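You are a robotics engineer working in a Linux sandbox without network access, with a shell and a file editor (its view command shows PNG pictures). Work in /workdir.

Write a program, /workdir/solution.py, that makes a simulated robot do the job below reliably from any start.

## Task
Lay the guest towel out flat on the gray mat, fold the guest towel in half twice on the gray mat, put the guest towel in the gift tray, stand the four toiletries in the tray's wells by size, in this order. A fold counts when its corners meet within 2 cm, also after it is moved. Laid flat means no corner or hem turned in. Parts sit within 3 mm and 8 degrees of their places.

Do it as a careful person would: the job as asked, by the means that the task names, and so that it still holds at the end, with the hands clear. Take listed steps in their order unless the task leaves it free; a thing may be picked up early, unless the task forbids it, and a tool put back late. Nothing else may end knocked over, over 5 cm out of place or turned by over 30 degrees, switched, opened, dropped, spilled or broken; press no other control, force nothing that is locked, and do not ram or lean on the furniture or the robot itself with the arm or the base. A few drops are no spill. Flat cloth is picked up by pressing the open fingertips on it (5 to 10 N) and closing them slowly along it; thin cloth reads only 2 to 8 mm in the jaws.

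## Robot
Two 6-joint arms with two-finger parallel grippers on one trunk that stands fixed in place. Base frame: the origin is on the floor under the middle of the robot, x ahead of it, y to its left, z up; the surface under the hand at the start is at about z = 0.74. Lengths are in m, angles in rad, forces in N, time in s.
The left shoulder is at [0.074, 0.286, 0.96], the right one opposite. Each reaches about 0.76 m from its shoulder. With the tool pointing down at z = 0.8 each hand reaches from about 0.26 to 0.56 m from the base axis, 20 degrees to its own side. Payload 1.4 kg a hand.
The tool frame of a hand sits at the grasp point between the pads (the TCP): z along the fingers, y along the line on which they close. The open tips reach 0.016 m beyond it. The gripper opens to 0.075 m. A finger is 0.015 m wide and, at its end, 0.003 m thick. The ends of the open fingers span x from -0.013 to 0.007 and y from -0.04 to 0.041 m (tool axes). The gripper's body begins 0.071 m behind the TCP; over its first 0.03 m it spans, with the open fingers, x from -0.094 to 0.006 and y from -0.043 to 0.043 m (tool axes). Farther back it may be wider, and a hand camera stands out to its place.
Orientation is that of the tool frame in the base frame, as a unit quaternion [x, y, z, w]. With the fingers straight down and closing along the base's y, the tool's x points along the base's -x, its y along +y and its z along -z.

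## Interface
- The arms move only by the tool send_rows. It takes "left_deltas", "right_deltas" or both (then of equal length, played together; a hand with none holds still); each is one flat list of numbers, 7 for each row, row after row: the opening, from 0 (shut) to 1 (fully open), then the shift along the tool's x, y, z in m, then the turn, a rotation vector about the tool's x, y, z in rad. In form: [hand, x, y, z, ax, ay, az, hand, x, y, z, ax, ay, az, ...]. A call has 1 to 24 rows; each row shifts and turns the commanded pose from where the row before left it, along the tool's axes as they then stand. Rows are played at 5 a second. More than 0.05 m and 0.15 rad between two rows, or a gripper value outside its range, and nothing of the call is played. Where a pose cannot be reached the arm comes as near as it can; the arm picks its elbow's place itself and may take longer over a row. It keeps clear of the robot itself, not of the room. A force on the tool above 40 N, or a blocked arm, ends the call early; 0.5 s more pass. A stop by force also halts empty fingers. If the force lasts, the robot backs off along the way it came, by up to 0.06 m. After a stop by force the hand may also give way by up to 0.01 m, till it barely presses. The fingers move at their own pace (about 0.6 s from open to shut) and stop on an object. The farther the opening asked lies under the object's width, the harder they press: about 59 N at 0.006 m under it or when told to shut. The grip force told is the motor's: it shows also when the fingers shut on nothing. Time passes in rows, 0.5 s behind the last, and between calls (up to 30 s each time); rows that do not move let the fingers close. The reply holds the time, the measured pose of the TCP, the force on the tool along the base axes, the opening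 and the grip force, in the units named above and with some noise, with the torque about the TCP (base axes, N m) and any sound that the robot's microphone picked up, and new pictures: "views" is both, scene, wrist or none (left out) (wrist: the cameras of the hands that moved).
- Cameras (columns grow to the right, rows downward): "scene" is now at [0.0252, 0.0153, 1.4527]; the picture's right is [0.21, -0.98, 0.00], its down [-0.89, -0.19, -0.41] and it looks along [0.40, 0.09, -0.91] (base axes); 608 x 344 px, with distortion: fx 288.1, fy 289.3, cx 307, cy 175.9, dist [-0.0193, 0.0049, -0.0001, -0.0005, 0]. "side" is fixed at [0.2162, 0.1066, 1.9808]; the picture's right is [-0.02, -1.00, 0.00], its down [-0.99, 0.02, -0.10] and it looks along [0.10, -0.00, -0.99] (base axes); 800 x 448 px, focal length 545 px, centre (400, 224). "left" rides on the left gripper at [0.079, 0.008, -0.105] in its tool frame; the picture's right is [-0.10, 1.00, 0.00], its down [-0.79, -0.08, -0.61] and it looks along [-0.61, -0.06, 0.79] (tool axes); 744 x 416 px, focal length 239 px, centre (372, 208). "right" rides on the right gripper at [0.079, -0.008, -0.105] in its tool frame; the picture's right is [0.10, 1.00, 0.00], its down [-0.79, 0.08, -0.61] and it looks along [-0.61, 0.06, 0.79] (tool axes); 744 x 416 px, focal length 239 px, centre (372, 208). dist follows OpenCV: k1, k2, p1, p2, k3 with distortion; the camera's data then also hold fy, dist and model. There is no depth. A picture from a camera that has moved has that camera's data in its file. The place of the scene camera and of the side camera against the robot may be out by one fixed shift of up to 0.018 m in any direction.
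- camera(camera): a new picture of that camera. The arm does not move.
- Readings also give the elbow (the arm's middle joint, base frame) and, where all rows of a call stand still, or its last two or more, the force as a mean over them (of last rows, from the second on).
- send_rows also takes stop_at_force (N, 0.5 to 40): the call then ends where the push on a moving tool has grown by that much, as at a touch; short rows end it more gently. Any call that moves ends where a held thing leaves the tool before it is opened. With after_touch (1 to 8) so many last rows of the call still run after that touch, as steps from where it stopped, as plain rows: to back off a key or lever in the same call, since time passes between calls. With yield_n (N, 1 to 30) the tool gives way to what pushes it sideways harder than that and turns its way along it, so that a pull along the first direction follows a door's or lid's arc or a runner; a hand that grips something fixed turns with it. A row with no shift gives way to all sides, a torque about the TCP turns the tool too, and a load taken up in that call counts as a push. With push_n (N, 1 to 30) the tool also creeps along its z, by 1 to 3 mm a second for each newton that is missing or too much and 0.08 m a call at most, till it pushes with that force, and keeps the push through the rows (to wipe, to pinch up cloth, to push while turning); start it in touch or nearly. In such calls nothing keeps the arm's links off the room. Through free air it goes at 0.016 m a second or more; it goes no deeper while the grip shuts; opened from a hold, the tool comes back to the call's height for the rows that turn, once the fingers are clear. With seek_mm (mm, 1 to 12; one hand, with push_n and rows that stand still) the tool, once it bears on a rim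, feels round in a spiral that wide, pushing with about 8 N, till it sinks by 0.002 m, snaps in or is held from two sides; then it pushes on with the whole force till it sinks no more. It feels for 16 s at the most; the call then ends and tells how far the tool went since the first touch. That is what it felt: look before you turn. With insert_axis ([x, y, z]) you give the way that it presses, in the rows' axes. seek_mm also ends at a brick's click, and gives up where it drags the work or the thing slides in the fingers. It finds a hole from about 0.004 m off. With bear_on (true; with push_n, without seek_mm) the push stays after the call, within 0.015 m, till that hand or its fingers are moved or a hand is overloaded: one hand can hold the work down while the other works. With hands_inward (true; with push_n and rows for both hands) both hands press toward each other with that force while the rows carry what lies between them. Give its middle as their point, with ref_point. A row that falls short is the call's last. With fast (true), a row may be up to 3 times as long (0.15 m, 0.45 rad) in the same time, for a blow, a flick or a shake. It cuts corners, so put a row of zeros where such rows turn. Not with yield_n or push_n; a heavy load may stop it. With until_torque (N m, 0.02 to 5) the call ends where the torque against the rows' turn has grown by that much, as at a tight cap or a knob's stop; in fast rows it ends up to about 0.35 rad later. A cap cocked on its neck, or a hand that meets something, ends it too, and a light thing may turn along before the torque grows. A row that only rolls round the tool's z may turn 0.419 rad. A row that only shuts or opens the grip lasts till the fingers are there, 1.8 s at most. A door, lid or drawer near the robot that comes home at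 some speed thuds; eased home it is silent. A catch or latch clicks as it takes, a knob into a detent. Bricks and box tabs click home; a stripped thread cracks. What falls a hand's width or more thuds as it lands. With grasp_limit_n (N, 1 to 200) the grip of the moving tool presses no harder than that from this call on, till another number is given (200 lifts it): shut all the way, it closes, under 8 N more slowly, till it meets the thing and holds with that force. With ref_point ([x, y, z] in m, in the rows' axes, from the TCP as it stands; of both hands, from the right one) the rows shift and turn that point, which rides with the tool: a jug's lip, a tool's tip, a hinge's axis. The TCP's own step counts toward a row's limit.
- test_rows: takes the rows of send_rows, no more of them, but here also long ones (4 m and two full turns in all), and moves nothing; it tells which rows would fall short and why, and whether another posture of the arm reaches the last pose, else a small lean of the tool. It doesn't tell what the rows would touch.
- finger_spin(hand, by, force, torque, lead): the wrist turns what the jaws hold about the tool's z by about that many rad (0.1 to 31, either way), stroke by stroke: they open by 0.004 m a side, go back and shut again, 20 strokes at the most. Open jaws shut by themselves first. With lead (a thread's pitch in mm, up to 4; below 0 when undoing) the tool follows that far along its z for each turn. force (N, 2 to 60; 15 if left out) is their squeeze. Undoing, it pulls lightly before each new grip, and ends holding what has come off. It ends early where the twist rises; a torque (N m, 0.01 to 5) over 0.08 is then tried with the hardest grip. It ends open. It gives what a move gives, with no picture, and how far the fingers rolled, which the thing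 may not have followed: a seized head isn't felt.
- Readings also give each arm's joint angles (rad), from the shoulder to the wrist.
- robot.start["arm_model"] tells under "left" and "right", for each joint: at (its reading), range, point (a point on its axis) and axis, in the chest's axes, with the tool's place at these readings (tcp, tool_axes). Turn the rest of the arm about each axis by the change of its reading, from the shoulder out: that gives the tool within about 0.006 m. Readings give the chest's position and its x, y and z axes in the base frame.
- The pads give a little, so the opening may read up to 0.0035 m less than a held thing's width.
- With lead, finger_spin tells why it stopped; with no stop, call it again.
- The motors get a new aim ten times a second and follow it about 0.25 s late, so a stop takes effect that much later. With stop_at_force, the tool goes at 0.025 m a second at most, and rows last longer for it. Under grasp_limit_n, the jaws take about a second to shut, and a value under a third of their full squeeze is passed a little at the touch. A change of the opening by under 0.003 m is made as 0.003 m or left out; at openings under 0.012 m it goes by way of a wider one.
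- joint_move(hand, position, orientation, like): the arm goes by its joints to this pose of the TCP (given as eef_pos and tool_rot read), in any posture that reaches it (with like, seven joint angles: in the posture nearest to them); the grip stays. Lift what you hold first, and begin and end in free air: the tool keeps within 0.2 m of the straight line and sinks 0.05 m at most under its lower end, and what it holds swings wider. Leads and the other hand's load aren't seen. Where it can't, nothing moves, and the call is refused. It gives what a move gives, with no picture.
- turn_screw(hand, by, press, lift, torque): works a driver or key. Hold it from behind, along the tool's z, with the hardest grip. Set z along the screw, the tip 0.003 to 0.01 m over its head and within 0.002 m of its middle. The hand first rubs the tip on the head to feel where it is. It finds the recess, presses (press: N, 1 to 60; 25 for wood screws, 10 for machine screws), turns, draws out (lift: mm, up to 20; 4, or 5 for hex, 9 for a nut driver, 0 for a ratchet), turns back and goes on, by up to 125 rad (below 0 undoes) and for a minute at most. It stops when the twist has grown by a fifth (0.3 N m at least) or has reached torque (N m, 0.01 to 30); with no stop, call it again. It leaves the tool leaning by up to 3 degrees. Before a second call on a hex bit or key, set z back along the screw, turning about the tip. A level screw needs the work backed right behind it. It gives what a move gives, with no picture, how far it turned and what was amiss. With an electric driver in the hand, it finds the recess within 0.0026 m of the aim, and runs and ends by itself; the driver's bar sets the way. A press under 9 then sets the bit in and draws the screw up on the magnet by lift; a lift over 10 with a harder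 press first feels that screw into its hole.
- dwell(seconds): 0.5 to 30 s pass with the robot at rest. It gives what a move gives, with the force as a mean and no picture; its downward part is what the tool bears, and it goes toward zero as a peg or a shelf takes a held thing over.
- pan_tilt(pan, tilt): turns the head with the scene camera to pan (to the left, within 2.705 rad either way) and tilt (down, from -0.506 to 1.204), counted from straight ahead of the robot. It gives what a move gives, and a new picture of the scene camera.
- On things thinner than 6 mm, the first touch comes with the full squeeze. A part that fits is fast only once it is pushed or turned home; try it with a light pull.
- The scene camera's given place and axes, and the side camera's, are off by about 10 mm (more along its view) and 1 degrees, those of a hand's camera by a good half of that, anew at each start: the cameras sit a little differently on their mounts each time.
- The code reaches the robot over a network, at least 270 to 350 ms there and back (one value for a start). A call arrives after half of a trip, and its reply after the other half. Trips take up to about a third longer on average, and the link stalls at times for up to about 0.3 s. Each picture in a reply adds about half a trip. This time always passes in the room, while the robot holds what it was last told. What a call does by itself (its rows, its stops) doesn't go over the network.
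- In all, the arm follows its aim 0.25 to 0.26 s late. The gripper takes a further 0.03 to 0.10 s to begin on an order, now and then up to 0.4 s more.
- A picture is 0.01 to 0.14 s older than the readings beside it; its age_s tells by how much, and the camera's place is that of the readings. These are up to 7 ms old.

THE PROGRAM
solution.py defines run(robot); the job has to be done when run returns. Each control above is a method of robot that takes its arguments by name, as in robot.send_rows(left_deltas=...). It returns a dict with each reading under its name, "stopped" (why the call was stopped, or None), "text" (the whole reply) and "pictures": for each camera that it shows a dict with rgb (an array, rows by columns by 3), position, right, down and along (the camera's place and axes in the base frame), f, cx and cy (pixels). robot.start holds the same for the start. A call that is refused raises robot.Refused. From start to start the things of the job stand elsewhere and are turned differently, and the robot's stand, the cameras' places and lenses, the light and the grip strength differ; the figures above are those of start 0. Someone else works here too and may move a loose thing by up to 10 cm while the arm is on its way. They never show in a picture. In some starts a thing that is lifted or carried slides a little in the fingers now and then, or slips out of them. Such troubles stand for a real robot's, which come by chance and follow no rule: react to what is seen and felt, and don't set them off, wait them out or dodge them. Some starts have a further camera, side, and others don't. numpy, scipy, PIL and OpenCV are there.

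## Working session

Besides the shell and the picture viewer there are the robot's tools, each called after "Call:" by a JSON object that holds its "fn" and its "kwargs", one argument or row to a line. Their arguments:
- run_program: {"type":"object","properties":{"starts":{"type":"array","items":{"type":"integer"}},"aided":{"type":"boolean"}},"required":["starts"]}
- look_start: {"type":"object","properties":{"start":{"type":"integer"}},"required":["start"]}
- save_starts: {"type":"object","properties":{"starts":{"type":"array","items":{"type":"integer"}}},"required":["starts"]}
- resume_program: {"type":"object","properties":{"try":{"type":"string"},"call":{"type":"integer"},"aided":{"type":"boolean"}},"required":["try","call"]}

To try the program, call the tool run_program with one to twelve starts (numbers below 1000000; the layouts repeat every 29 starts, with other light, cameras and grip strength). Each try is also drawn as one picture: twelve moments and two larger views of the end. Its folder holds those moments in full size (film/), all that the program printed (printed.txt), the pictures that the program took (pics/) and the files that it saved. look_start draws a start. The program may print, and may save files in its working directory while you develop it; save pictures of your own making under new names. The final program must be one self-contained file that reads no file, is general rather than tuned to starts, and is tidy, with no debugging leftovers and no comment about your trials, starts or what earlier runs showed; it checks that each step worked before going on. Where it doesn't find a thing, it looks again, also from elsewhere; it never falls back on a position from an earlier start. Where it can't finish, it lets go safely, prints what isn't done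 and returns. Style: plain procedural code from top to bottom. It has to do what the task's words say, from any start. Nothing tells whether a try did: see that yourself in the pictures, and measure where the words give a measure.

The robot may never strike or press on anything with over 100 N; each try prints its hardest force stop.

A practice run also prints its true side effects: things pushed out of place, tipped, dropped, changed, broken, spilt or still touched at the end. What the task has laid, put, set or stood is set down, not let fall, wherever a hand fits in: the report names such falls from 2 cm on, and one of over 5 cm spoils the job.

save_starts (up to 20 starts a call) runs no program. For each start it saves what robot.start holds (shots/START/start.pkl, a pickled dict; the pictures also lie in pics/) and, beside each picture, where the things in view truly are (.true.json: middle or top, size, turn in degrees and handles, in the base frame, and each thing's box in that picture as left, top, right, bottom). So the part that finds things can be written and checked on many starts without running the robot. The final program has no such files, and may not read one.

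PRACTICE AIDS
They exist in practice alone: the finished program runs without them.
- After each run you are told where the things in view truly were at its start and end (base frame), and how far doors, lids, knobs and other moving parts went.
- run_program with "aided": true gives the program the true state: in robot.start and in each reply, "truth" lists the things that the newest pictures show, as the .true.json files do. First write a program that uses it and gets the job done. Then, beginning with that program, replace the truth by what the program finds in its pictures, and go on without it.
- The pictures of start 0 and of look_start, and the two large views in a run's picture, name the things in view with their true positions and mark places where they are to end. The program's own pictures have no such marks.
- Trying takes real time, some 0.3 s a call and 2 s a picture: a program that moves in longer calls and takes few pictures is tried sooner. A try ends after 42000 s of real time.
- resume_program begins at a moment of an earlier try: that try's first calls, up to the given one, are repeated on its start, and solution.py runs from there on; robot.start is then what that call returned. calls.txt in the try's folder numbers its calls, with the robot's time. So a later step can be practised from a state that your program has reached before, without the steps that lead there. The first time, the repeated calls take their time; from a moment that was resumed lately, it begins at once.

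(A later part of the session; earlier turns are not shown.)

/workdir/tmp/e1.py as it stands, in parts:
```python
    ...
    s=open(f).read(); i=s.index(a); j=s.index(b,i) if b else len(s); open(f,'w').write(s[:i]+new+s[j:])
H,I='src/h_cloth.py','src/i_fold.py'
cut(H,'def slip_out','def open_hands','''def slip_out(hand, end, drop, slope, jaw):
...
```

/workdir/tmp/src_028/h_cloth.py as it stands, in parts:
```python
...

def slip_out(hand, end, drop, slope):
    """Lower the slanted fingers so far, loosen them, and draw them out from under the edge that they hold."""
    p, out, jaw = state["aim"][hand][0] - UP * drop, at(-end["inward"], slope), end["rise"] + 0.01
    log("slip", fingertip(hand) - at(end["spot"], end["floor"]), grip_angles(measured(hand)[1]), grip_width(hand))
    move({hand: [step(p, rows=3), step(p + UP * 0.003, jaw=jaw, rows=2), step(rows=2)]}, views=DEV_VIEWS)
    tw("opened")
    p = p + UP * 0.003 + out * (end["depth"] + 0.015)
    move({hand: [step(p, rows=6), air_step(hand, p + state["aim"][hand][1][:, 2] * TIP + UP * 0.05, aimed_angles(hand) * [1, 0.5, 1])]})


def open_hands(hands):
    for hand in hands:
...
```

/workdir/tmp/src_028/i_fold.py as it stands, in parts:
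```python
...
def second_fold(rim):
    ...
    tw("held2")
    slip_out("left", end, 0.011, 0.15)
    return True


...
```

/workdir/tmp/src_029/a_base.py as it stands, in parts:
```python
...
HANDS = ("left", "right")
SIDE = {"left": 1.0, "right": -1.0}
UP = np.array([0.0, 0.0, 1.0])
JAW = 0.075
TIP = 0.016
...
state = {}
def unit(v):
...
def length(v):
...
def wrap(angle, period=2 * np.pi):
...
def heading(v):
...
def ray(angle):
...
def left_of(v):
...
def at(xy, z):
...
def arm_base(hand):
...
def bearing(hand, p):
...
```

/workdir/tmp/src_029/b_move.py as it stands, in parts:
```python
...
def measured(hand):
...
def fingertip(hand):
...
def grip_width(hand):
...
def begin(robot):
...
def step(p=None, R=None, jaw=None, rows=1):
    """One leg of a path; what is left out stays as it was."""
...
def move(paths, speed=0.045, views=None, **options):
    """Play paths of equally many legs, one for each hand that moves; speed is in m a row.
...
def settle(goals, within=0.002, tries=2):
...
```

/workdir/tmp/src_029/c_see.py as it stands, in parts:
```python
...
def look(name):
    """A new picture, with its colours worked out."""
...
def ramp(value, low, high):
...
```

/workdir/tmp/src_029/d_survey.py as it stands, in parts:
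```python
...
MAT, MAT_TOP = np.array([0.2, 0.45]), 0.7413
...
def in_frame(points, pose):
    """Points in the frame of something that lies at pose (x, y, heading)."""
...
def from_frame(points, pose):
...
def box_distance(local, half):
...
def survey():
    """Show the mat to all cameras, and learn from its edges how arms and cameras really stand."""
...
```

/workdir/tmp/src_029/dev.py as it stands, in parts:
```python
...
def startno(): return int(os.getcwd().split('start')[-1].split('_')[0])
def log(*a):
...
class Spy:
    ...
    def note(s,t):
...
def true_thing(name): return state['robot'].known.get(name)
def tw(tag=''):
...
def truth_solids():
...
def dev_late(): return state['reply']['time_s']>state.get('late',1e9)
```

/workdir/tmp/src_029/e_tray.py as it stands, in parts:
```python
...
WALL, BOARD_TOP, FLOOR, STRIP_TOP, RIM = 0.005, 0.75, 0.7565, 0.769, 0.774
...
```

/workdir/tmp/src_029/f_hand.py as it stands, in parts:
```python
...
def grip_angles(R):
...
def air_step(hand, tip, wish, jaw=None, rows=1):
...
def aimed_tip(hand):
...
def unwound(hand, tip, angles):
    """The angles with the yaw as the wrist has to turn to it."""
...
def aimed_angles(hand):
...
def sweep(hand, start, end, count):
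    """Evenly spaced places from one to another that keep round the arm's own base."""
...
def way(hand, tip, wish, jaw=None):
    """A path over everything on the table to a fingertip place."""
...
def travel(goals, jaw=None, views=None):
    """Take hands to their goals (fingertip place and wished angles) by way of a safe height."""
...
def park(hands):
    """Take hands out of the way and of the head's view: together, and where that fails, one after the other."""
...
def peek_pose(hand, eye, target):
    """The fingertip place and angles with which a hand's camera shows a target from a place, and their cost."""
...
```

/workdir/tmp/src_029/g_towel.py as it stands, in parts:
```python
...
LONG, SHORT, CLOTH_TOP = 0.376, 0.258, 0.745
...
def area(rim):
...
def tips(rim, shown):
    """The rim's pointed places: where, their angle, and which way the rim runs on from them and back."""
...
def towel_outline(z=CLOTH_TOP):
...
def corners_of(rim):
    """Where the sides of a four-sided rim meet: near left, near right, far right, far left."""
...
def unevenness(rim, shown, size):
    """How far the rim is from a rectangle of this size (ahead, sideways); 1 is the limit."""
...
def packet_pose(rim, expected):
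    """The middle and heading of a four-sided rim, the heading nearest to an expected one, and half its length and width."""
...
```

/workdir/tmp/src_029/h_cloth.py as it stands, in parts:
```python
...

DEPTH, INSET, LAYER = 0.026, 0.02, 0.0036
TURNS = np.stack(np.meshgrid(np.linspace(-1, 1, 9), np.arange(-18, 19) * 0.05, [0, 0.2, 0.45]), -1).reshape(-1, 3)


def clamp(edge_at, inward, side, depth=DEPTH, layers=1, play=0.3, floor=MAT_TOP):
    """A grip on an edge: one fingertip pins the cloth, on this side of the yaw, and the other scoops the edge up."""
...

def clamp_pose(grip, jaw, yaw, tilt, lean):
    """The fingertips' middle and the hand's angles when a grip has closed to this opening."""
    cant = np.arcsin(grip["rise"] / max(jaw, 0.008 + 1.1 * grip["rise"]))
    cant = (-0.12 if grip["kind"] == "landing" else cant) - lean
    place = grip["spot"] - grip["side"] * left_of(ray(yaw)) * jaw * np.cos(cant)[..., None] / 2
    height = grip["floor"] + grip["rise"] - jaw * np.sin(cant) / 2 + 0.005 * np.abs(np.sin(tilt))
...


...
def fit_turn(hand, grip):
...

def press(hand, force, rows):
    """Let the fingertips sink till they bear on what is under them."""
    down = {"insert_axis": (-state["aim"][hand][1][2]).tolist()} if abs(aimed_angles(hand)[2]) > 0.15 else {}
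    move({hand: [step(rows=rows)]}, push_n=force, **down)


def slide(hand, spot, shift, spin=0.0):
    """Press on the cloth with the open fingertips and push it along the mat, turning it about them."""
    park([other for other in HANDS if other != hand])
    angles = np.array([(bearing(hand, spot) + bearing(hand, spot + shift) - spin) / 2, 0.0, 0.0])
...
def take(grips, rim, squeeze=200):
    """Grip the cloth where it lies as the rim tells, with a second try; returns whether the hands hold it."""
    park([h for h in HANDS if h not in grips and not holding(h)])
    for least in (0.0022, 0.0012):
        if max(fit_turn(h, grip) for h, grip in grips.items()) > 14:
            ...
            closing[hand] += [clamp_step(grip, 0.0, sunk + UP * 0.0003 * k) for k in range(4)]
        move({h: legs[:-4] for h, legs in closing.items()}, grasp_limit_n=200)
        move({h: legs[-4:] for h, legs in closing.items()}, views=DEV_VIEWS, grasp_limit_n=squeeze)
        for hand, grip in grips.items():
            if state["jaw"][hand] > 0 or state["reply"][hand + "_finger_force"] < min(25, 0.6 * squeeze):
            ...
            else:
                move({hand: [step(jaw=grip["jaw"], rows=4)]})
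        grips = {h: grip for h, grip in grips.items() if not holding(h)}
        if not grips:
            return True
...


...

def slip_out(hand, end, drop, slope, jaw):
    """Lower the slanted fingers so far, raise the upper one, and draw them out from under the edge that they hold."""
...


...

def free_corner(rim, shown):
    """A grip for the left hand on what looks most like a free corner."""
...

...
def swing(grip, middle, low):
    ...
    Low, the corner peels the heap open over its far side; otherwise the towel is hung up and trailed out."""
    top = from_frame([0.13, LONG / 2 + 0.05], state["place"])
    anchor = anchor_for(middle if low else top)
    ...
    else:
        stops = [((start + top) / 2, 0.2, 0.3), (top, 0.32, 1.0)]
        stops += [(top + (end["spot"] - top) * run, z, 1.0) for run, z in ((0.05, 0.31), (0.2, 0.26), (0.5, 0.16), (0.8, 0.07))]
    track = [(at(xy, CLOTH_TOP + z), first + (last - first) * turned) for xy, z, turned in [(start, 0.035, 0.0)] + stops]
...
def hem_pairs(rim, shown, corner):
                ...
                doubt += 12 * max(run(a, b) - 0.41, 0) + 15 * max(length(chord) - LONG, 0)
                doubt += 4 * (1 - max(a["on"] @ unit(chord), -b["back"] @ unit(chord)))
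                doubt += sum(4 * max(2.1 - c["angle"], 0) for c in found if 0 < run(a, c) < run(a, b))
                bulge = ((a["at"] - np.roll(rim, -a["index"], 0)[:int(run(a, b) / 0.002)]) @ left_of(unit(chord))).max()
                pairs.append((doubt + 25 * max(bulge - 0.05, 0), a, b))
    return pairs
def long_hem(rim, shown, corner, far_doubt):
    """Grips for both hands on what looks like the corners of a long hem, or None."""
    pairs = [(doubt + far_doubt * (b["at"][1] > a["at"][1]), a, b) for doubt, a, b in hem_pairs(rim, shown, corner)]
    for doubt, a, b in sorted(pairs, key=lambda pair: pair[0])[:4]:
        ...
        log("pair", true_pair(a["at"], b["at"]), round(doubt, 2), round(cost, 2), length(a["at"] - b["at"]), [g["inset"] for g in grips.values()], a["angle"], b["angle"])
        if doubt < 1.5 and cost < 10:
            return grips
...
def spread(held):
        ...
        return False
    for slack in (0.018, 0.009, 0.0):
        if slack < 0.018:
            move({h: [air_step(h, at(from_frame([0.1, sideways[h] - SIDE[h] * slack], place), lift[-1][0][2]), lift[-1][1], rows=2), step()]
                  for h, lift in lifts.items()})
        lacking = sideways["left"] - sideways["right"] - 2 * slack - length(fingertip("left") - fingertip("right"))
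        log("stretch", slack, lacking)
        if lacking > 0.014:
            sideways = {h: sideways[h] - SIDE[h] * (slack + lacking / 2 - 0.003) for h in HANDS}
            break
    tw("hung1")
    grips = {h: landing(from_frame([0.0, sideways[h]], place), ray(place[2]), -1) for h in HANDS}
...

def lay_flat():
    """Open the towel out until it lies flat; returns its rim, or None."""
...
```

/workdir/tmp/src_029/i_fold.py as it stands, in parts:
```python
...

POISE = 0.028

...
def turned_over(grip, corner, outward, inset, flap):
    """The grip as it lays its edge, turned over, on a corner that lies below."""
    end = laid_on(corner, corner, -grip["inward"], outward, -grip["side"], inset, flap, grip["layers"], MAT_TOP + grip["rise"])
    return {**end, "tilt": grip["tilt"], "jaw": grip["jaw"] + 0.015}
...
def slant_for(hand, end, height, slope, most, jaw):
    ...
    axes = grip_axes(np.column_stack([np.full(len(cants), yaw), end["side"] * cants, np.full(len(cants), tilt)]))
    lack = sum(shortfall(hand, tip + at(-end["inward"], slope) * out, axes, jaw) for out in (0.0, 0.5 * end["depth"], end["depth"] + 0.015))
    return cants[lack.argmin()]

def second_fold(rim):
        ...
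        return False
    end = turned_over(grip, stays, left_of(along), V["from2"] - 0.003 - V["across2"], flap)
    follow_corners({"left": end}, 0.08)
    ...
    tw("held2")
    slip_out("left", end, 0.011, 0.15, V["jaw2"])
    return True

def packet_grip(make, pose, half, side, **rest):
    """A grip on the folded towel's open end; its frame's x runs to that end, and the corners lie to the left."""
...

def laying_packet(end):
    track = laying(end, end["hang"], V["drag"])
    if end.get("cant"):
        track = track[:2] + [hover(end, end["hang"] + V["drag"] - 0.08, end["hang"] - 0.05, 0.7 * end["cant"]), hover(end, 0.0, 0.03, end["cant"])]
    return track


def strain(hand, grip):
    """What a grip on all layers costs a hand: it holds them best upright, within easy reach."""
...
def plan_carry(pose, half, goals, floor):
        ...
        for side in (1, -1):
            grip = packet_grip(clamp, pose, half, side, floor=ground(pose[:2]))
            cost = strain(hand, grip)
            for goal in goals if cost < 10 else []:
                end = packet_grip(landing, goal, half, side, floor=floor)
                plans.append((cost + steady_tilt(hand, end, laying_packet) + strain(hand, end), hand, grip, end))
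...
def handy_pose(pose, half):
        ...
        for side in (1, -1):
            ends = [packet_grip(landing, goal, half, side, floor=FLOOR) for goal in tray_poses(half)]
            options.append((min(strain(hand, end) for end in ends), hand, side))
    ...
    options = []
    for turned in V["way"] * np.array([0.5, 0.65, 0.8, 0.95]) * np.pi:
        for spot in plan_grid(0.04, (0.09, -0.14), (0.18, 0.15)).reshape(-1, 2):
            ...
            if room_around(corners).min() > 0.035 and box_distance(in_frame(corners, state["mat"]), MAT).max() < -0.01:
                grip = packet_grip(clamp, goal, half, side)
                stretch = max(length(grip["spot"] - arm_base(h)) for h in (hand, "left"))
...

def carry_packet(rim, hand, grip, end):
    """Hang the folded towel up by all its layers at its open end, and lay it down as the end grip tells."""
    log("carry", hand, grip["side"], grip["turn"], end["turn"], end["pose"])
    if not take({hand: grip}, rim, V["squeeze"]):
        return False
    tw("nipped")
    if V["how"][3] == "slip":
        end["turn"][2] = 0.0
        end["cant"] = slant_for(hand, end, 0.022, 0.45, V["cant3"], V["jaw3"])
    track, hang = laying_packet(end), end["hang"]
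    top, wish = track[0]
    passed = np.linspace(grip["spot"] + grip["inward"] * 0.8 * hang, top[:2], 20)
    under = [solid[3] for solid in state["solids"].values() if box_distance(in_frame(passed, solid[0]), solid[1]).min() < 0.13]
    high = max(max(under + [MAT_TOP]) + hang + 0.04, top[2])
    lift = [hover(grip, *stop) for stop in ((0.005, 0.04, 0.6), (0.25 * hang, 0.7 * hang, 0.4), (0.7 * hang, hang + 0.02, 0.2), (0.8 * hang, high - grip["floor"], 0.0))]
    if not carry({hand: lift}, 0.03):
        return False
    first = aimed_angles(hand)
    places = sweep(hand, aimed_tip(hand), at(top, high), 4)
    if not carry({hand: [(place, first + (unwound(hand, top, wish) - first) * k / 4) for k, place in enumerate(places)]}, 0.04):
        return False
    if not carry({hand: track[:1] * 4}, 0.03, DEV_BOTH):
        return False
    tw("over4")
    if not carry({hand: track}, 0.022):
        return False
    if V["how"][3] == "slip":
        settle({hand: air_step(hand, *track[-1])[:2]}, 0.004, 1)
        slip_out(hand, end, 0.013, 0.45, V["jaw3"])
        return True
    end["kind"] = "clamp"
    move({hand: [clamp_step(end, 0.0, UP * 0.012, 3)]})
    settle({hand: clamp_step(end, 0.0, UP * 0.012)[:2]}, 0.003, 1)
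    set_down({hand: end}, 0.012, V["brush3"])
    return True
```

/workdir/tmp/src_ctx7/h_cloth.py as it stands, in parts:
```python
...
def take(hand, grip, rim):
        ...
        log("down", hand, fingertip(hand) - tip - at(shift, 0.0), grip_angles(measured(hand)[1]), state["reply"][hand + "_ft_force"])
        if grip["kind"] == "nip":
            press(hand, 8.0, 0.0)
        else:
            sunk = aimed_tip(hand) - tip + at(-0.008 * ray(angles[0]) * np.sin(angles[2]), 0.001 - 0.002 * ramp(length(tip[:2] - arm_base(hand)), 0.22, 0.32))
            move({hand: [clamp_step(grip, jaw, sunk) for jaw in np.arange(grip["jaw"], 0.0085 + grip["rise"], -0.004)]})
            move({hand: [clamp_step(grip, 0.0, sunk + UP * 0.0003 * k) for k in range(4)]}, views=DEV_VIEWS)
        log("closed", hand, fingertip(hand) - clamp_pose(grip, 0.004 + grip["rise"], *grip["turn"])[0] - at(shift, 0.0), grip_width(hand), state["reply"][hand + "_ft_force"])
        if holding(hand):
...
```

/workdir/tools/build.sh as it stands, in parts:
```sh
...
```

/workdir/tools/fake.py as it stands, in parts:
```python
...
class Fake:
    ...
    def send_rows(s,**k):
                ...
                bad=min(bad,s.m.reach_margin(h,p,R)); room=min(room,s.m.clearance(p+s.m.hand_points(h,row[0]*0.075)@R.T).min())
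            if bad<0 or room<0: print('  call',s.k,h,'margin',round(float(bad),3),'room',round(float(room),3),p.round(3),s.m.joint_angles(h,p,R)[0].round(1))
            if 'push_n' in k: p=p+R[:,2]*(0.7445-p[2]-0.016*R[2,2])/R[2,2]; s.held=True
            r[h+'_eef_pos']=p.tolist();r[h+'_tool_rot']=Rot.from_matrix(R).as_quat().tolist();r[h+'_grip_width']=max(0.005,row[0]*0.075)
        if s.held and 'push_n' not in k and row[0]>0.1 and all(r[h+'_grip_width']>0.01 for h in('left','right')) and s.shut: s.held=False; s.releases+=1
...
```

```bash
cd /workdir && cat tools/sub.py && python - <<'E'
import sys; sys.path.insert(0,'tools')
import re
def rep(path,old,new):
    s=open(path).read(); assert s.count(old)==1,(s.count(old),old); open(path,'w').write(s.replace(old,new))
def repdef(path,name,new):
    s=open(path).read(); m=re.search(r'^def '+name+r'\(.*?(?=^\n\n(?:def |# -)|\Z)',s,re.S|re.M); assert m,name
    open(path,'w').write(s[:m.start()]+new.strip('\n')+'\n'+s[m.end():])
H='src/h_cloth.py'
rep(H,'''def clamp_pose(grip, jaw, yaw, tilt, lean):
    """The fingertips' middle and the hand's angles when a grip has closed to this opening."""
    cant = np.arcsin(grip["rise"] / max(jaw, 0.008 + 1.1 * grip["rise"]))
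    cant = (-0.12 if grip["kind"] == "landing" else cant) - lean
''','''def nip(outer, inward, side, jaw, floor):
    """A grip on all four layers from above: both fingertips draw them up into a ridge."""
    return {**clamp(outer, inward, side, jaw / 2, 4, 0.1, floor), "kind": "nip", "jaw": jaw}


def clamp_pose(grip, jaw, yaw, tilt, lean):
    """The fingertips' middle and the hand's angles when a grip has closed to this opening."""
    jaw = jaw * (grip["kind"] != "nip")
    cant = {"clamp": np.arcsin(grip["rise"] / max(jaw, 0.008 + 1.1 * grip["rise"])), "landing": -0.12, "nip": 0.0}[grip["kind"]] - lean
''')
repdef(H,'press','''
def press(hand, force, rows):
    """Let the fingertips sink till they bear on what is under them."""
    down = {"insert_axis": (-state["aim"][hand][1][2]).tolist()} if abs(aimed_angles(hand)[2]) > 0.15 else {}
    move({hand: [step(rows=rows)]}, push_n=force, **down)
    for _ in range(4):
        if state["reply"][hand + "_ft_force"][2] < 5:
            move({hand: [step(state["aim"][hand][0] - UP * 0.003), step(rows=2)]})
''')
rep(H,'''    """Grip the cloth where it lies as the rim tells, with a second try; returns whether the hands hold it."""''','''    """Grip the cloth where it lies as the rim tells, scooping deeper with each try; returns whether the hands hold it."""''')
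rep(H,'for least in (0.0022, 0.0012):','for least in (0.0022, 0.0016, 0.0012):')
rep(H,'''        move({h: legs[:-4] for h, legs in closing.items()}, grasp_limit_n=200)
        move({h: legs[-4:] for h, legs in closing.items()}, views=DEV_VIEWS, grasp_limit_n=squeeze)
''','''        if grip["kind"] == "nip":
            move({hand: [step(jaw=0.026, rows=8)]}, push_n=8.0, grasp_limit_n=200)
            move({hand: [step(jaw=0.0, rows=3), step(rows=3)]}, views=DEV_VIEWS, grasp_limit_n=squeeze)
        else:
            move({h: legs[:-4] for h, legs in closing.items()}, grasp_limit_n=200)
            move({h: legs[-4:] for h, legs in closing.items()}, views=DEV_VIEWS, grasp_limit_n=squeeze)
''')
rep(H,'''                move({hand: [step(jaw=grip["jaw"], rows=4)]})
''','''                move({hand: [step(jaw=grip["jaw"], rows=4)]})
                grip["rise"] += 0.0018
''')
repdef(H,'slip_out','''
def slip_out(hand, end, drop, slope):
    """Lower the slanted fingers so far, raise the upper one, and draw them out from under the edge that they hold."""
    p, R = state["aim"][hand]
    log("slip", fingertip(hand) - at(end["spot"], end["floor"]), grip_angles(measured(hand)[1]), grip_width(hand))
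    jaw, loose = grip_width(hand) + 0.012, p - UP * drop + R[:, 1] * np.sign(R[2, 1]) * 0.006
    move({hand: [step(p - UP * drop, rows=3), step(loose, jaw=jaw, rows=3), step(rows=2)]}, views=DEV_VIEWS)
    tw("opened")
    p = loose + at(-end["inward"], slope) * (end["depth"] + 0.025)
    move({hand: [step(p, rows=9), air_step(hand, p + R[:, 2] * TIP + UP * 0.05, aimed_angles(hand) * [1, 0.5, 1], jaw + 0.02, 3)]})
''')
repdef(H,'pat','''
def stroke(hand, start, end, height):
    """Draw the trailing fingertips from one place to another, just above the cloth, which pushes humps out of it."""
    lying = landing(end, unit(start - end), 1 if np.cos(heading(end - start) + np.pi / 2 - bearing(hand, end)) > 0 else -1, 0.0)
    lying["turn"] = np.array([lying["yaw"], 0.0, 0.0])
    run = length(start - end)
    if travel({hand: hover(lying, run, height + 0.035, 0.3)}, 0.008):
        over = air_step(hand, *hover(lying, run, height + 0.008, 0.3), rows=3)
        move({hand: [over]})
        settle({hand: over[:2]})
        move({hand: [air_step(hand, *hover(lying, back, height, 0.3), rows=2) for back in np.linspace(run, 0, 5)]})
        log("stroked", fingertip(hand)[2] - MAT_TOP)
        move({hand: [air_step(hand, *hover(lying, 0.0, height + 0.05, 0.15))]})
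''')
repdef(H,'free_corner','''
def free_corner(rim, shown, away, chance):
    """A grip for the left hand on what looks most like a free corner, far from a place; chance varies the choice."""
    options = []
    for tip in tips(rim, shown):
        looks = 0.8 * abs(tip["angle"] - 1.57) - 8 * length(tip["at"] - away) + 3 * tip["at"][0] + chance * DICE.random()
        for side in (1, -1):
            grip = corner_clamp(tip, False, side)
            options.append((looks + 0.3 * fit_turn("left", grip) + 0.3 * (side > 0), grip))
    cost, grip = min(options, key=lambda option: option[0], default=(np.inf, None))
    return grip if cost < 1.5 + chance else None
''')
rep(H,'DEPTH, INSET, LAYER = 0.026, 0.02, 0.0036\n','DEPTH, INSET, LAYER = 0.026, 0.02, 0.0036\nDICE = np.random.default_rng(0)\n')
rep(H,'top = from_frame([0.13, LONG / 2 + 0.05], state["place"])','top = from_frame([0.13, LONG / 2 + 0.07], state["place"])')
rep(H,'''        stops = [((start + top) / 2, 0.2, 0.3), (top, 0.32, 1.0)]
        stops += [(top + (end["spot"] - top) * run, z, 1.0) for run, z in ((0.05, 0.31), (0.2, 0.26), (0.5, 0.16), (0.8, 0.07))]''','''        stops = [((start + top) / 2, 0.24, 0.3), (top, 0.36, 0.8)] + [(top, V["hang"], 1.0)] * 6
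        stops += [(top + (end["spot"] - top) * run, z * V["hang"], 1.0) for run, z in ((0.06, 0.88), (0.26, 0.66), (0.55, 0.39), (0.85, 0.15))]''')
rep(H,'''                doubt += 4 * (1 - max(a["on"] @ unit(chord), -b["back"] @ unit(chord)))
''','''                aligned = a["on"] @ unit(chord), -b["back"] @ unit(chord)
                doubt += 4 * (1 - max(aligned))
''')
rep(H,'''                pairs.append((doubt + 25 * max(bulge - 0.05, 0), a, b))''','''                crossing = min(aligned) > 0.96 and max(a["angle"], b["angle"]) < 1.9 and 0.315 < length(chord) < LONG + 0.01
                pairs.append((min(doubt + 25 * max(bulge - 0.05, 0), 0.6 if crossing else np.inf), a, b))''')
rep(H,'''    pairs = [(doubt + far_doubt * (b["at"][1] > a["at"][1]), a, b) for doubt, a, b in hem_pairs(rim, shown, corner)]''','''    pairs = [(doubt + max(far_doubt * np.sign(b["at"][1] - a["at"][1]), 0), a, b) for doubt, a, b in hem_pairs(rim, shown, corner)]''')
rep(H,'''    """Grips for both hands on what looks like the corners of a long hem, or None."""''','''    """Grips for both hands on what looks like the corners of a long hem, or None; a far doubt below zero doubts near hems."""''')
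rep(H,'if doubt < 1.5 and cost < 10:','if doubt < max(1.5, far_doubt - 0.5) and cost < 10:')
rep(H,'''    for slack in (0.018, 0.009, 0.0):
        if slack < 0.018:
            move({h: [air_step(h, at(from_frame([0.1, sideways[h] - SIDE[h] * slack], place), lift[-1][0][2]), lift[-1][1], rows=2), step()]
                  for h, lift in lifts.items()})
        lacking = sideways["left"] - sideways["right"] - 2 * slack - length(fingertip("left") - fingertip("right"))
        log("stretch", slack, lacking)
        if lacking > 0.014:
            sideways = {h: sideways[h] - SIDE[h] * (slack + lacking / 2 - 0.003) for h in HANDS}
            break
''','''    sideways = {h: sideways[h] - SIDE[h] * 0.018 for h in HANDS}
    for stage in range(7):
        if stage:
            sideways = {h: sideways[h] + (SIDE[h] * 0.009 if stage < 3 else 0.018 * (h == "left")) for h in HANDS}
            move({h: [air_step(h, at(from_frame([0.1, sideways[h]], place), lift[-1][0][2]), lift[-1][1], rows=2), step()]
                  for h, lift in lifts.items()})
        lacking = sideways["left"] - sideways["right"] - length(fingertip("left") - fingertip("right"))
        log("stretch", stage, lacking)
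        if lacking > (0.014 if stage < 2 else 0.008) or not all(holding(h) for h in HANDS):
            sideways = {h: sideways[h] - SIDE[h] * max(lacking / 2 - 0.003, 0) for h in HANDS}
            break
''')
repdef(H,'lay_flat','''
def lay_flat(lies, corner=None):
    """Open the towel out until it lies flat; returns its rim, or None. It lies as a "heap", as a "strip" or "anyhow"."""
    best, spreads, stalled, swings = 0.0, 0, 0, 0
    for attempt in range(45):
        park(HANDS)
        rim, shown = towel_outline()
        if rim is None:
            continue
        tw("look")
        uneven, opened = unevenness(rim, shown, np.array([SHORT, LONG])), area(rim) / (LONG * SHORT)
        log("uneven", uneven, opened, lies, spreads, stalled)
        if uneven.max() < 1:
            return rim
        if dev_late(): return None
        middle = rim.mean(0)
        if lies == "heap" and not attempt:
            anchor = anchor_for(middle)[:2]
            crowded = max(0.3 - length(anchor - middle), 0) + max(0.055 - room_around(anchor), 0)
            if crowded > 0.02:
                slide("left", middle, ray(state["place"][2] + np.pi / 2) * min(crowded + 0.01, 0.09))
                continue
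        if opened > best + 0.03:
            best, stalled = opened, 0
        doubled = lies == "strip" and opened < 0.62 and not swings
        if doubled:
            far_doubt = 2.0 if spreads else -2.0
        elif not spreads:
            far_doubt = 3.0 if lies == "heap" and swings == 1 else 0.3
        else:
            far_doubt = -0.8 if stalled % 2 or opened < 0.6 and not stalled else 0.5
        promising = opened > 0.42 and stalled < 2 + doubled + 3 * ramp(opened, 0.6, 0.9) and (swings or lies != "heap" or opened > 0.68)
        grips = long_hem(rim, shown, corner, far_doubt) if promising else None
        if grips:
            for grip in grips.values():
                grip["rise"] -= V["thin"] * doubled
            done = take_both(grips, rim) and spread(grips)
            spreads, stalled, corner = spreads + done, stalled + 1, None if done or stalled else corner
            if not done and holding("left") and not holding("right") and aimed_tip("left")[2] > 0.82:
                log("LOST")
                open_hands(["right"])
                park(["right"])
                corner = swing(grips["left"], middle, False)
                best, spreads, swings = 0.0, 0, swings + 1
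        else:
            grip = free_corner(rim, shown, middle if corner is None else corner, 0.7 * (attempt > 1))
            corner = swing(grip, middle, lies == "heap" and not swings) if grip and take({"left": grip}, rim) else None
            done = corner is not None
            best, spreads, swings = 0.0, 0, swings + done
        if not done:
            log("MISS")
            let_go()
    return None
''')
F='src/i_fold.py'
rep(F,'grip["layers"], MAT_TOP + grip["rise"])','grip["layers"], MAT_TOP + LAYER * grip["layers"])')
rep(F,'end["depth"] + 0.015))\n    return cants','end["depth"] + 0.025))\n    return cants')
rep(F,'slip_out("left", end, 0.011, 0.15, V["jaw2"])','slip_out("left", end, 0.011, 0.15)')
rep(F,'V["from2"] - 0.003 - V["across2"], flap)','V["from2"] - 0.003 - V["across2"], flap + V["short2"])')
repdef(F,'packet_grip','''
def open_second(rim, pose, half):
    """Turn the folded towel's upper half back, so that it lies as a strip again."""
    inward = -ray(pose[2])
    grip = clamp(from_frame(half - [0, 0.027], pose), inward, 1, 0.045, 1, 0.15, MAT_TOP + 3 * LAYER)
    grip["rise"] = V["rise4"]
    end = landing(from_frame(half - [LONG + 0.015, 0.027], pose), -inward, -1, 0.035, 2)

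    def track_of(grip):
        return [hover(grip, *stop) for stop in ((0.01, 0.03, 0.5), (0.05, 0.09, 0.3), (0.14, 0.125, 0.0), (0.23, 0.09, -0.3))]
    steady_tilt("left", grip, track_of)
    fit_turn("left", end)
    if not take({"left": grip}, rim, 12) or not carry({"left": track_of(grip) + [hover(end, 0.0, 0.04, 0.3)]}, 0.025):
        return False
    poise({"left": end})
    set_down({"left": end}, 0.012, 0.03)
    return True


def packet_grip(pose, half, side, floor):
    """A grip near the folded towel's corners; its frame's x runs to its open end, and the corners lie to the left."""
    askew, from_end, from_hem, jaw = V["how"][:4]
    return {**nip(from_frame(half - [from_end, from_hem], pose), -ray(pose[2] + askew), side, jaw, floor), "pose": pose}
''')
repdef(F,'laying_packet','''
def laying_packet(end):
    """The track that brushes the hanging packet down, and then its flap the other way."""
    short = end["jaw"] / 2 - 0.01
    stops = [(HANG + 0.02, HANG + 0.04, 0.0), (HANG - 0.015, HANG, 0.0), (HANG - 0.065, HANG - 0.045, -0.1),
             (short, 0.055, -V["how"][5]), (short, 0.035, -V["how"][5]), (short + V["how"][4], 0.022, 0.0)]
    return [hover(end, *stop) for stop in stops]
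''')
rep(F,'POISE = 0.028','POISE, HANG = 0.028, 0.14')
rep(F,'grip = packet_grip(clamp, pose, half, side, floor=ground(pose[:2]))','grip = packet_grip(pose, half, side, ground(pose[:2]))')
rep(F,'end = packet_grip(landing, goal, half, side, floor=floor)','end = packet_grip(goal, half, side, floor)')
rep(F,'packet_grip(landing, goal, half, side, floor=FLOOR)','packet_grip(goal, half, side, FLOOR)')
rep(F,'grip = packet_grip(clamp, goal, half, side)','grip = packet_grip(goal, half, side, MAT_TOP)')
rep(F,'for turned in V["way"] * np.array(','for turned in -np.array(')
repdef(F,'carry_packet','''
def carry_packet(rim, hand, grip, end):
    """Hang the folded towel up by a ridge near its corners, lay it down as the end grip tells, and press the ridge out."""
    log("carry", hand, grip["side"], grip["turn"], end["turn"], end["pose"])
    if not take({hand: grip}, rim, V["how"][6]):
        return False
    tw("nipped")
    track = laying_packet(end)
    top, wish = track[0]
    passed = np.linspace(grip["spot"] + grip["inward"] * 0.8 * HANG, top[:2], 20)
    under = [solid[3] for solid in state["solids"].values() if box_distance(in_frame(passed, solid[0]), solid[1]).min() < 0.13]
    high = max(max(under + [MAT_TOP]) + HANG + 0.06, top[2])
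    stops = (0.0, 0.04, 0.0), (0.2 * HANG, 0.7 * HANG, 0.0), (0.55 * HANG, HANG + 0.02, 0.0), (0.65 * HANG, high - grip["floor"], 0.0)
    if not carry({hand: [hover(grip, *stop) for stop in stops]}, 0.03):
        return False
    first = aimed_angles(hand)
    places = sweep(hand, aimed_tip(hand), at(top, high), 4)
    if not carry({hand: [(place, first + (unwound(hand, top, wish) - first) * k / 4) for k, place in enumerate(places)]}, 0.04):
        return False
    if not carry({hand: track[:1] * 4}, 0.03, DEV_BOTH):
        return False
    tw("over4")
    if not carry({hand: track[:-2]}, 0.022):
        return False
    settle({hand: air_step(hand, *track[-3])[:2]}, 0.004, 1)
    move({hand: [air_step(hand, *stop, rows=4) for stop in track[-2:]]})
    press(hand, 6.5, 10)
    if state.get("fine"): look(hand); state["robot"].note(state["reply"].get("truth")); tw("landed")
    ahead = at(-end["inward"] * (end["jaw"] / 2 - 0.01 + V["how"][4]), 0.0)
    p = state["aim"][hand][0]
    move({hand: [step(p + ahead * 0.4, jaw=grip_width(hand) + 0.004, rows=4), step(p + ahead, jaw=end["jaw"], rows=7), step(rows=2)]}, push_n=6.5)
    move({hand: [step(state["aim"][hand][0] + UP * z, rows=2) for z in (0.02, 0.07)]})
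    return True
''')
E
cat > src/x16.py <<'E'

DEV_VIEWS,DEV_SCENE,DEV_BOTH=None,None,'wrist'
def now(): return state['reply']['time_s']
def fake(): return 'fake' in os.getcwd()
def after(tag,z):
    park(HANDS); rim,shown=towel_outline(z); return rim,tw(tag)
def look_packet(tag,heading_,order,tray=False):
    rim,c=after(tag,0.772 if tray else 0.757); pose,half=packet_pose(rim,heading_); log('packet',pose,half)
    return rim,pose,half,c[order][:,:2]
def peek_at(corner,angle,z,hands,tag,sign=1):
    e,h=ray(angle),sign*left_of(ray(angle)); m=corner-0.01*(e+h); used=None
    for name,a,b,up in [('top',0.02,0.02,0.16),('diag',0.06,0.06,0.13)][:1 if tag=='2' else 2]:
        opts=[(peek_pose(k,at(m+e*a+h*b,z+up+more),at(m,z)),k,more) for k in hands for more in (0,0.03) if length(m-arm_base(k))<0.68 and used in (None,k)]
        if not opts: return
        (goal,cost),k,more=min(opts,key=lambda o:o[0][1]+20*o[2]+2*length(m-arm_base(o[1])))
        log('peek',name,k,more,round(cost,2),goal[1])
        if cost<3: used=k; travel({k:goal},JAW,'wrist'); tw(name+tag)
def peek_packet(pose,half,tray,hands=HANDS):
    peek_at(from_frame(half,pose),pose[2],(FLOOR if tray else MAT_TOP)+0.014,hands,'4')
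def span(c): return 0 if fake() else length(c[:,None]-c).max()
def strip_look(tag):
    rim,c=after(tag,0.749); y=np.argsort(c[:,1]); R=y[:2][np.argsort(c[y[:2],2])]; L=y[2:][np.argsort(c[y[2:],2])]; order=[L[0],L[1],R[1],R[0]][::-1]
    return rim,([3,3,2,2] if fake() else order),fake() or max(span(c[R,:2]),span(c[L,:2]))<0.025 and length(c[L[0]]-c[R[0]])>0.34
HOWS=[(0.0,0.022,0.035,0.065,0.025,0.45,15),(0.6,0.022,0.022,0.07,0.025,0.45,15),(0.0,0.02,0.06,0.065,0.025,0.45,15),(0.3,0.025,0.028,0.06,0.008,0.45,15),(0.0,0.03,0.035,0.06,0.025,0.2,200),(0.6,0.016,0.016,0.06,0.012,0.45,200),(0.0,0.015,0.035,0.072,0.012,0.45,15)]
FOLDS=[dict(depth2=0.05,squeeze=5.5,high2=0.005),dict(depth2=0.06,squeeze=5.5,high2=0.0),dict(depth2=0.05,squeeze=12,high2=0.005),dict(depth2=0.04,squeeze=5.5,high2=-0.01)]
def run(robot):
    global V,DEV_VIEWS
    n=startno(); robot=Spy(robot); begin(robot); v=n//29%12; state['late']=1000
    V=dict(way=-1,cant2=0.95,from2=0.027,jaw2=0.026,hands=['left'],hang=0.46,thin=0.0016*(v%2),rise4=(0.003,0.005)[v//2%2],short2=0.004,
           inset=0.02,flap1=dict(left=0.040,right=0.039),across2=-0.003,end=1060)
    if fake(): survey(); truth_solids()
    else: log('survey',look_around(),state.get('mat'),state.get('tray'),true_thing('gift tray'),state['solids'].get('board'),true_thing('black prep board'))
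    place=state['place']=work_place(); log('place',place); k=f=v; lies,corner='heap',None
    home=np.append(from_frame([0.085,-0.07+max(0.36-place[1],0)],place),place[2]-np.pi/2)
    for cycle in range(4):
        glide=0.005*((v//3+cycle)%2); V.update(pre=dict(left=-glide,right=-glide))
        state['fine']=False; DEV_VIEWS=None
        if now()>V['end']-60: return
        rim=lay_flat(lies,corner); lies,corner='anyhow',None
        if rim is None: return
        log('FLAT'); log(V)
        if now()>V['end']-70: return
        if not first_fold(rim): log('MISS'); let_go(); continue
        rim,order,good=strip_look('fold1'); DEV_VIEWS='wrist'
        nl,nr,fr,fl=corners_of(rim)
        peek_at(fl,place[2],0.749,['left'],'2'); peek_at(fr,place[2],0.749,HANDS,'2',-1)
        for trial in range(2):
            nl,nr,fr,fl=corners_of(rim); shift=np.array([max(0.25-nl[0],-0.04),np.clip(0.2-fr[1],0,0.12)])
            if (v//6+cycle+trial)%2 and length(shift)>0.025 and not fake():
                slide('left',(nl+fl)/2+unit(fr-fl)*0.06,shift); rim,order,good=strip_look('fold1')
            V.update(FOLDS[f%4]); f+=1; log(V); state['fine']=False
            done=second_fold(rim)
            if not done: log('MISS'); let_go(); break
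            state['expect']=None; state['fine']=True
            rim,pose,half,c=look_packet('fold2',place[2]-np.pi/2,order); done=span(c)<0.09
            if not done: break
            peek_packet(pose,half,False,['left'])
            stroke('left',from_frame(half-[0.12,0.028],pose),from_frame(half-[-0.005,0.028],pose),0.027)
            rim,pose,half,c=look_packet('after stroke',pose[2],order)
            if trial or cycle or span(c)<0.017 and v%2 or fake(): break
            done=open_second(rim,pose,half)
            if not done: log('MISS'); let_go(); break
            rim,order,done=strip_look('fold1')
            if not done: lies='strip'; break
        if not done: continue
        for op in range(4):
            if now()>V['end'] or span(c)>0.05: break
            V['how']=HOWS[k%7]; k+=1; log('how',V['how']); V['hands']=HANDS
            inside=ground(pose[:2])>0.75; into=op==2 and not inside
            goals,floor=(tray_poses(half),FLOOR) if into else ([home+[0,0,-0.3*V['how'][0]]],MAT_TOP)
            if inside: goals=[handy_pose(home,half),home]
            cost,hand,grip,end=plan_carry(pose,half,goals,floor); log('op',into,cost)
            if cost>1.5 and not inside:
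                goal=handy_pose(pose,half) if into else goals[0]; state['expect']=goal; log('op slide',goal)
                slide('left',pose[:2],goal[:2]-pose[:2],wrap(goal[2]-pose[2]))
                rim,pose,half,c=look_packet('after slide',goal[2],order); log('lies',pose-goal)
                cost,hand,grip,end=plan_carry(pose,half,goals,floor); log('op',into,cost)
            if cost>13: continue
            if not carry_packet(rim,hand,grip,end): log('MISS'); let_go(); end=grip
            state['expect']=end['pose']; inside=ground(end['pose'][:2])>0.75
            rim,pose,half,c=look_packet('after tray' if inside else 'after mat',end['pose'][2],order,inside); log('lies',in_frame(pose,end['pose']),wrap(pose[2]-end['pose'][2]))
            if span(c)<0.06: peek_packet(pose,half,inside)
        if now()>V['end']-90: return
        if span(c)>0.06 or ground(pose[:2])>0.75: continue
        if length(pose[:2]-home[:2])>0.05 or abs(wrap(pose[2]-home[2]))>0.25:
            state['expect']=home; slide('left',pose[:2],home[:2]-pose[:2],wrap(home[2]-pose[2])); rim,pose,half,c=look_packet('after slide',home[2],order)
        state['fine']=False; DEV_VIEWS=None
        if (v+cycle)%3:
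            log('REDO reverse')
            if open_second(rim,pose,half): lies='strip'
            else: log('MISS'); let_go()
        else:
            log('REDO hang')
            grip=clamp(from_frame(half-[0,0.02],pose),-ray(pose[2]),1,0.04,1,0.3,MAT_TOP+3*LAYER); grip['rise']=0.001
            if take({'left':grip},rim): corner=swing(grip,pose[:2],False)
            if corner is None: log('MISS'); let_go()
        if fake(): return
E
tools/build.sh a_base b_move c_see d_survey e_tray f_hand g_towel h_cloth i_fold j_things k_wells l_main dev x16 && python tools/undef.py; PAT='MISS|op |stroke|REDO' timeout 550 python tools/fake.py 29 60 2>&1 | tail -40
```

```text
def sub(f,a,b):
    s=open(f).read(); assert s.count(a)==1,(f,a,s.count(a)); open(f,'w').write(s.replace(a,b))
2384 solution.py
undefined set() unused {'rec', 'note', '__getattr__', 'restore', 'next_job', '__init__', 'stand_toiletries'}
  call 55 right margin 0.678 room -0.003 [0.26  0.163 0.748] [ 1.2  1.   1.3  0.6  1.6 -0.4]
  call 61 left margin 0.767 room -0.002 [0.274 0.501 0.748] [-1.   0.5  2.3  0.2  1.4  0.6]
  call 61 right margin 0.701 room -0.005 [0.27  0.16  0.746] [ 1.2  1.   1.4  0.4  1.7 -0.4]
  call 62 right margin 0.838 room -0.003 [0.272 0.16  0.748] [ 1.2  1.   1.4  0.4  1.8 -0.4]
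  call 63 right margin 0.838 room -0.002 [0.272 0.16  0.748] [ 1.2  1.   1.4  0.4  1.8 -0.4]
  call 80 left margin 0.761 room -0.002 [0.378 0.5   0.748] [-0.5  0.9  1.6  0.8  1.5 -0.5]
  call 81 left margin 0.472 room -0.006 [0.378 0.48  0.746] [-0.6  1.   1.3  1.1  1.2 -0.7]
  call 82 left margin 0.461 room -0.001 [0.378 0.478 0.748] [-0.6  1.   1.3  1.1  1.2 -0.7]
  call 83 left margin 0.461 room -0.0 [0.378 0.478 0.748] [-0.6  1.   1.3  1.1  1.2 -0.7]
  call 165 left margin 0.216 room -0.005 [0.445 0.034 0.757] [0.5 0.9 1.4 0.8 1.5 1.8]
  call 166 left margin 0.216 room -0.008 [0.445 0.034 0.754] [0.5 0.9 1.4 0.8 1.5 1.8]
  call 167 left margin 0.216 room -0.011 [0.445 0.034 0.751] [0.5 0.9 1.4 0.8 1.5 1.8]
  call 168 left margin 0.216 room -0.014 [0.445 0.034 0.748] [0.5 0.9 1.4 0.7 1.5 1.8]
  call 169 left margin 0.22 room -0.014 [0.49  0.031 0.749] [0.4 1.1 1.1 0.9 1.5 1.8]
  call 177 left margin 0.12 room -0.006 [0.511 0.028 0.757] [ 0.6  1.3  0.7  1.   1.5 -0.5]
  call 178 left margin 0.122 room -0.009 [0.511 0.028 0.754] [ 0.6  1.3  0.7  1.   1.5 -0.5]
  call 179 left margin 0.124 room -0.012 [0.511 0.028 0.751] [ 0.6  1.3  0.7  1.   1.5 -0.5]
  call 180 left margin 0.125 room -0.015 [0.511 0.028 0.748] [ 0.6  1.3  0.7  1.   1.5 -0.5]
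  call 181 left margin 0.125 room -0.015 [0.511 0.028 0.748] [ 0.6  1.3  0.7  1.   1.5 -0.5]
  call 182 left margin 0.138 room -0.002 [0.51 0.03 0.76] [ 0.5  1.2  0.7  1.   1.5 -0.5]
  call 183 left margin 0.138 room -0.002 [0.51 0.03 0.76] [ 0.5  1.2  0.7  1.   1.5 -0.5]
  call 193 left margin 0.426 room -0.002 [0.359 0.257 0.748] [ 0.4  0.5  2.3  0.3  1.9 -1.6]
  call 194 left margin 0.432 room -0.002 [0.378 0.231 0.748] [ 0.5  0.6  2.2  0.3  1.9 -1.6]
  call 205 left margin 0.915 room -0.001 [0.383 0.207 0.748] [0.3 0.7 1.8 0.6 1.7 0.3]
  call 206 left margin 0.84 room -0.003 [0.383 0.224 0.747] [0.3 0.8 1.8 0.7 1.9 0.3]
  call 207 left margin 0.795 room -0.001 [0.383 0.227 0.748] [0.4 0.8 1.7 0.7 1.9 0.4]
60 ok sim 489 calls 211 real 7
[156] peek top left 0 0.56 [-1.34 -0.   -0.1 ]
[161] peek top left 0 0.43 [ 1.4491 -0.     -0.1   ]
[207] peek top left 0 0.14 [ 1.4591 -0.     -0.1   ]
[221] stroked 0.02700000000030922
[225] op False 0.05289167808585411
[275] peek top left 0 0.07 [ 1.5701 -0.     -0.1   ]
[281] op False 0.08696948292635023
[330] peek top left 0 0.06 [ 1.5471 -0.     -0.1   ]
[336] op True 0.9203559167535887
[389] peek top left 0 0.39 [-2.3216 -0.     -0.1   ]
[396] op False 2.8321500411474227
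[449] peek top left 0 0.07 [ 1.5701 -0.     -0.1   ]
[456] REDO reverse
```

```bash
cd /workdir && python - <<'E'
import sys; sys.path.insert(0,'tools')
from sub import sub
sub('tools/fake.py',"s.held=True\n","s.held=True; r[h+'_ft_force']=[0,0,10]\n")
sub('tools/fake.py',"if bad<0 or room<0:","if bad<0 or room<-0.009:")
s=open('src/x16.py').read()
head,body=s.split("    for cycle in range(4):\n")
body=''.join('    '+l+'\n' for l in body.rstrip('\n').split('\n'))
open('src/x16.py','w').write(head+"    for cycle in range(4):\n        try:\n"+body+"        except Exception:\n            import traceback; log('ERROR',traceback.format_exc()); let_go(); lies,corner='anyhow',None\n")
E
tools/build.sh a_base b_move c_see d_survey e_tray f_hand g_towel h_cloth i_fold j_things k_wells l_main dev x16 && PAT='MISS|op |ERROR|Error|line' timeout 570 python tools/fake.py 2440 2471 2514 2546 2578 2608 2611 2651 2681 2719 2750 2764 2>&1 | cut -c1-120 | tail -100
```

```text
2387 solution.py
[127] peek top left 0 0.6 [-1.3053 -0.     -0.1   ]
[131] peek top left 0 0.38 [ 1.493 -0.    -0.1  ]
[171] peek top left 0 0.1 [ 1.5026 -0.     -0.1   ]
[189] op False 0.1545043008715905
[227] peek top left 0 0.05 [ 1.3729 -0.     -0.1   ]
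[233] op False 0.02115748051971327
[271] peek top left 0 0.07 [ 1.5731 -0.     -0.1   ]
[277] op True 0.710525608452669
[318] peek top left 0 0.38 [-2.1308 -0.     -0.1   ]
[325] op False 22.271307199608774
[329] MISS
[329] MISS
[329] MISS
[329] MISS
[329] MISS
[329] MISS
[329] MISS
[329] MISS
[329] MISS
[329] MISS
  call 156 left margin -0.544 room 0.237 [0.375 0.628 1.174] [-1.1  0.3  1.1  0.9  0.8  0.9]
  call 157 left margin -0.141 room 0.259 [0.377 0.581 1.143] [-0.7  0.6  0.4  1.7  1.8  1.1]
  call 158 left margin -0.243 room 0.199 [0.366 0.525 1.072] [-0.5  0.2  1.3  1.3  1.6 -1.5]
2611 ok sim 438 calls 161 real 8
[143] peek top left 0 0.64 [-1.2707 -0.     -0.1   ]
[147] peek top left 0 0.33 [ 1.5399 -0.     -0.1   ]
[187] peek top left 0 0.07 [ 1.546 -0.    -0.1  ]
[205] op False 0.036238340436719786
[243] peek top left 0 0.07 [ 1.5935 -0.     -0.1   ]
[249] op False 0.029901884269224556
[287] peek top left 0 0.07 [ 1.5935 -0.     -0.1   ]
[293] op True 0.5607653042764574
[333] peek top right 0 0.09 [-0.0375 -0.     -0.1   ]
[339] op False 0.09588908282709055
[383] peek top left 0 0.07 [ 1.6436 -0.     -0.1   ]
2651 ok sim 429 calls 162 real 8
[141] peek top left 0 0.62 [-1.2916 -0.     -0.1   ]
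[146] peek top left 0 0.36 [ 1.5107 -0.     -0.1   ]
[185] peek top left 0 0.08 [ 1.521 -0.    -0.1  ]
[203] op False 0.03982789993000759
[241] peek top left 0 0.07 [ 1.5676 -0.     -0.1   ]
[247] op False 0.14297764399372667
[284] peek top left 0 0.05 [ 1.5152 -0.     -0.1   ]
[290] op True 0.6077670457977936
[331] peek top right 0 0.11 [ 0.2054 -0.     -0.1   ]
[337] op False 0.08403287803599216
[381] peek top left 0 0.07 [ 1.5674 -0.     -0.1   ]
2681 ok sim 401 calls 152 real 7
[126] peek top left 0 0.51 [-1.3793 -0.     -0.1   ]
[130] peek top left 0 0.48 [ 1.4083 -0.     -0.1   ]
[170] peek top left 0 0.19 [ 1.4156 -0.     -0.1   ]
[189] op False 0.16024663466155684
[226] peek top left 0 0.05 [ 1.3776 -0.     -0.1   ]
[232] op False 0.02269405498151289
[270] peek top left 0 0.07 [ 1.5762 -0.     -0.1   ]
[276] op True 1.294662578887144
[317] peek top right 0 0.09 [ 0.1026 -0.     -0.1   ]
[324] op False 0.24743596673636567
[368] peek top left 0 0.07 [ 1.5762 -0.     -0.1   ]
  call 161 left margin -0.385 room 0.24 [0.374 0.527 1.178] [-0.9  0.1  1.1  1.2  1.1  0.7]
2719 ok sim 455 calls 166 real 8
[127] peek top left 0 0.41 [-1.4655 -0.     -0.1   ]
[131] peek top right 0 0.3 [ 2.4083 -0.     -0.1   ]
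[175] peek top left 0 0.3 [ 1.3409 -0.     -0.1   ]
[194] op False 0.07040370545604145
[232] peek top left 0 0.07 [ 1.5764 -0.     -0.1   ]
[239] op False 0.08821748176059369
[275] peek top left 0 0.06 [ 1.551 -0.    -0.1  ]
[282] op True 27.426057050937747
[282] op slide [ 0.3449  0.1702 -2.0394]
[298] op True 1.4784060706624396
[338] peek top right 0 0.19 [ 1.1684 -0.     -0.1   ]
[344] op False 1.3196679339280624
[383] peek top left 0 0.06 [ 1.0301 -0.     -0.1   ]
2750 ok sim 397 calls 151 real 8
[127] peek top left 0 0.75 [-1.178 -0.    -0.1  ]
[131] peek top left 0 0.33 [ 1.6741 -0.     -0.1   ]
[171] peek top left 0 0.06 [ 1.5287 -0.     -0.1   ]
[189] op False 0.05296463092368242
[227] peek top left 0 0.06 [ 1.5613 -0.     -0.1   ]
[233] op False 0.013103923252752026
[271] peek top left 0 0.07 [ 1.58 -0.   -0.1 ]
[277] op True 0.5930565200227234
[317] peek top left 0 0.06 [ 1.1011 -0.     -0.1   ]
[324] op False 0.10771404867752808
[364] peek top left 0 0.07 [ 1.58 -0.   -0.1 ]
2764 ok sim 418 calls 158 real 7
[126] peek top left 0 0.37 [-1.5103 -0.     -0.1   ]
[130] peek top right 0 0.3 [ 2.3864 -0.     -0.1   ]
[174] peek top left 0 0.35 [ 1.296 -0.    -0.1  ]
[192] op False 0.0655438357292403
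[230] peek top left 0 0.07 [ 1.572 -0.    -0.1  ]
[236] op False 0.1482528164266731
[273] peek top left 0 0.05 [ 1.3759 -0.     -0.1   ]
[279] op True 2.04105525481618
[279] op slide [ 0.345   0.1508 -2.9856]
[295] op True 0.7944410182446815
[334] peek top right 0 0.09 [-0.0321 -0.     -0.1   ]
[340] op False 0.94525249524498
[385] peek top left 0 0.07 [ 1.572 -0.    -0.1  ]
```

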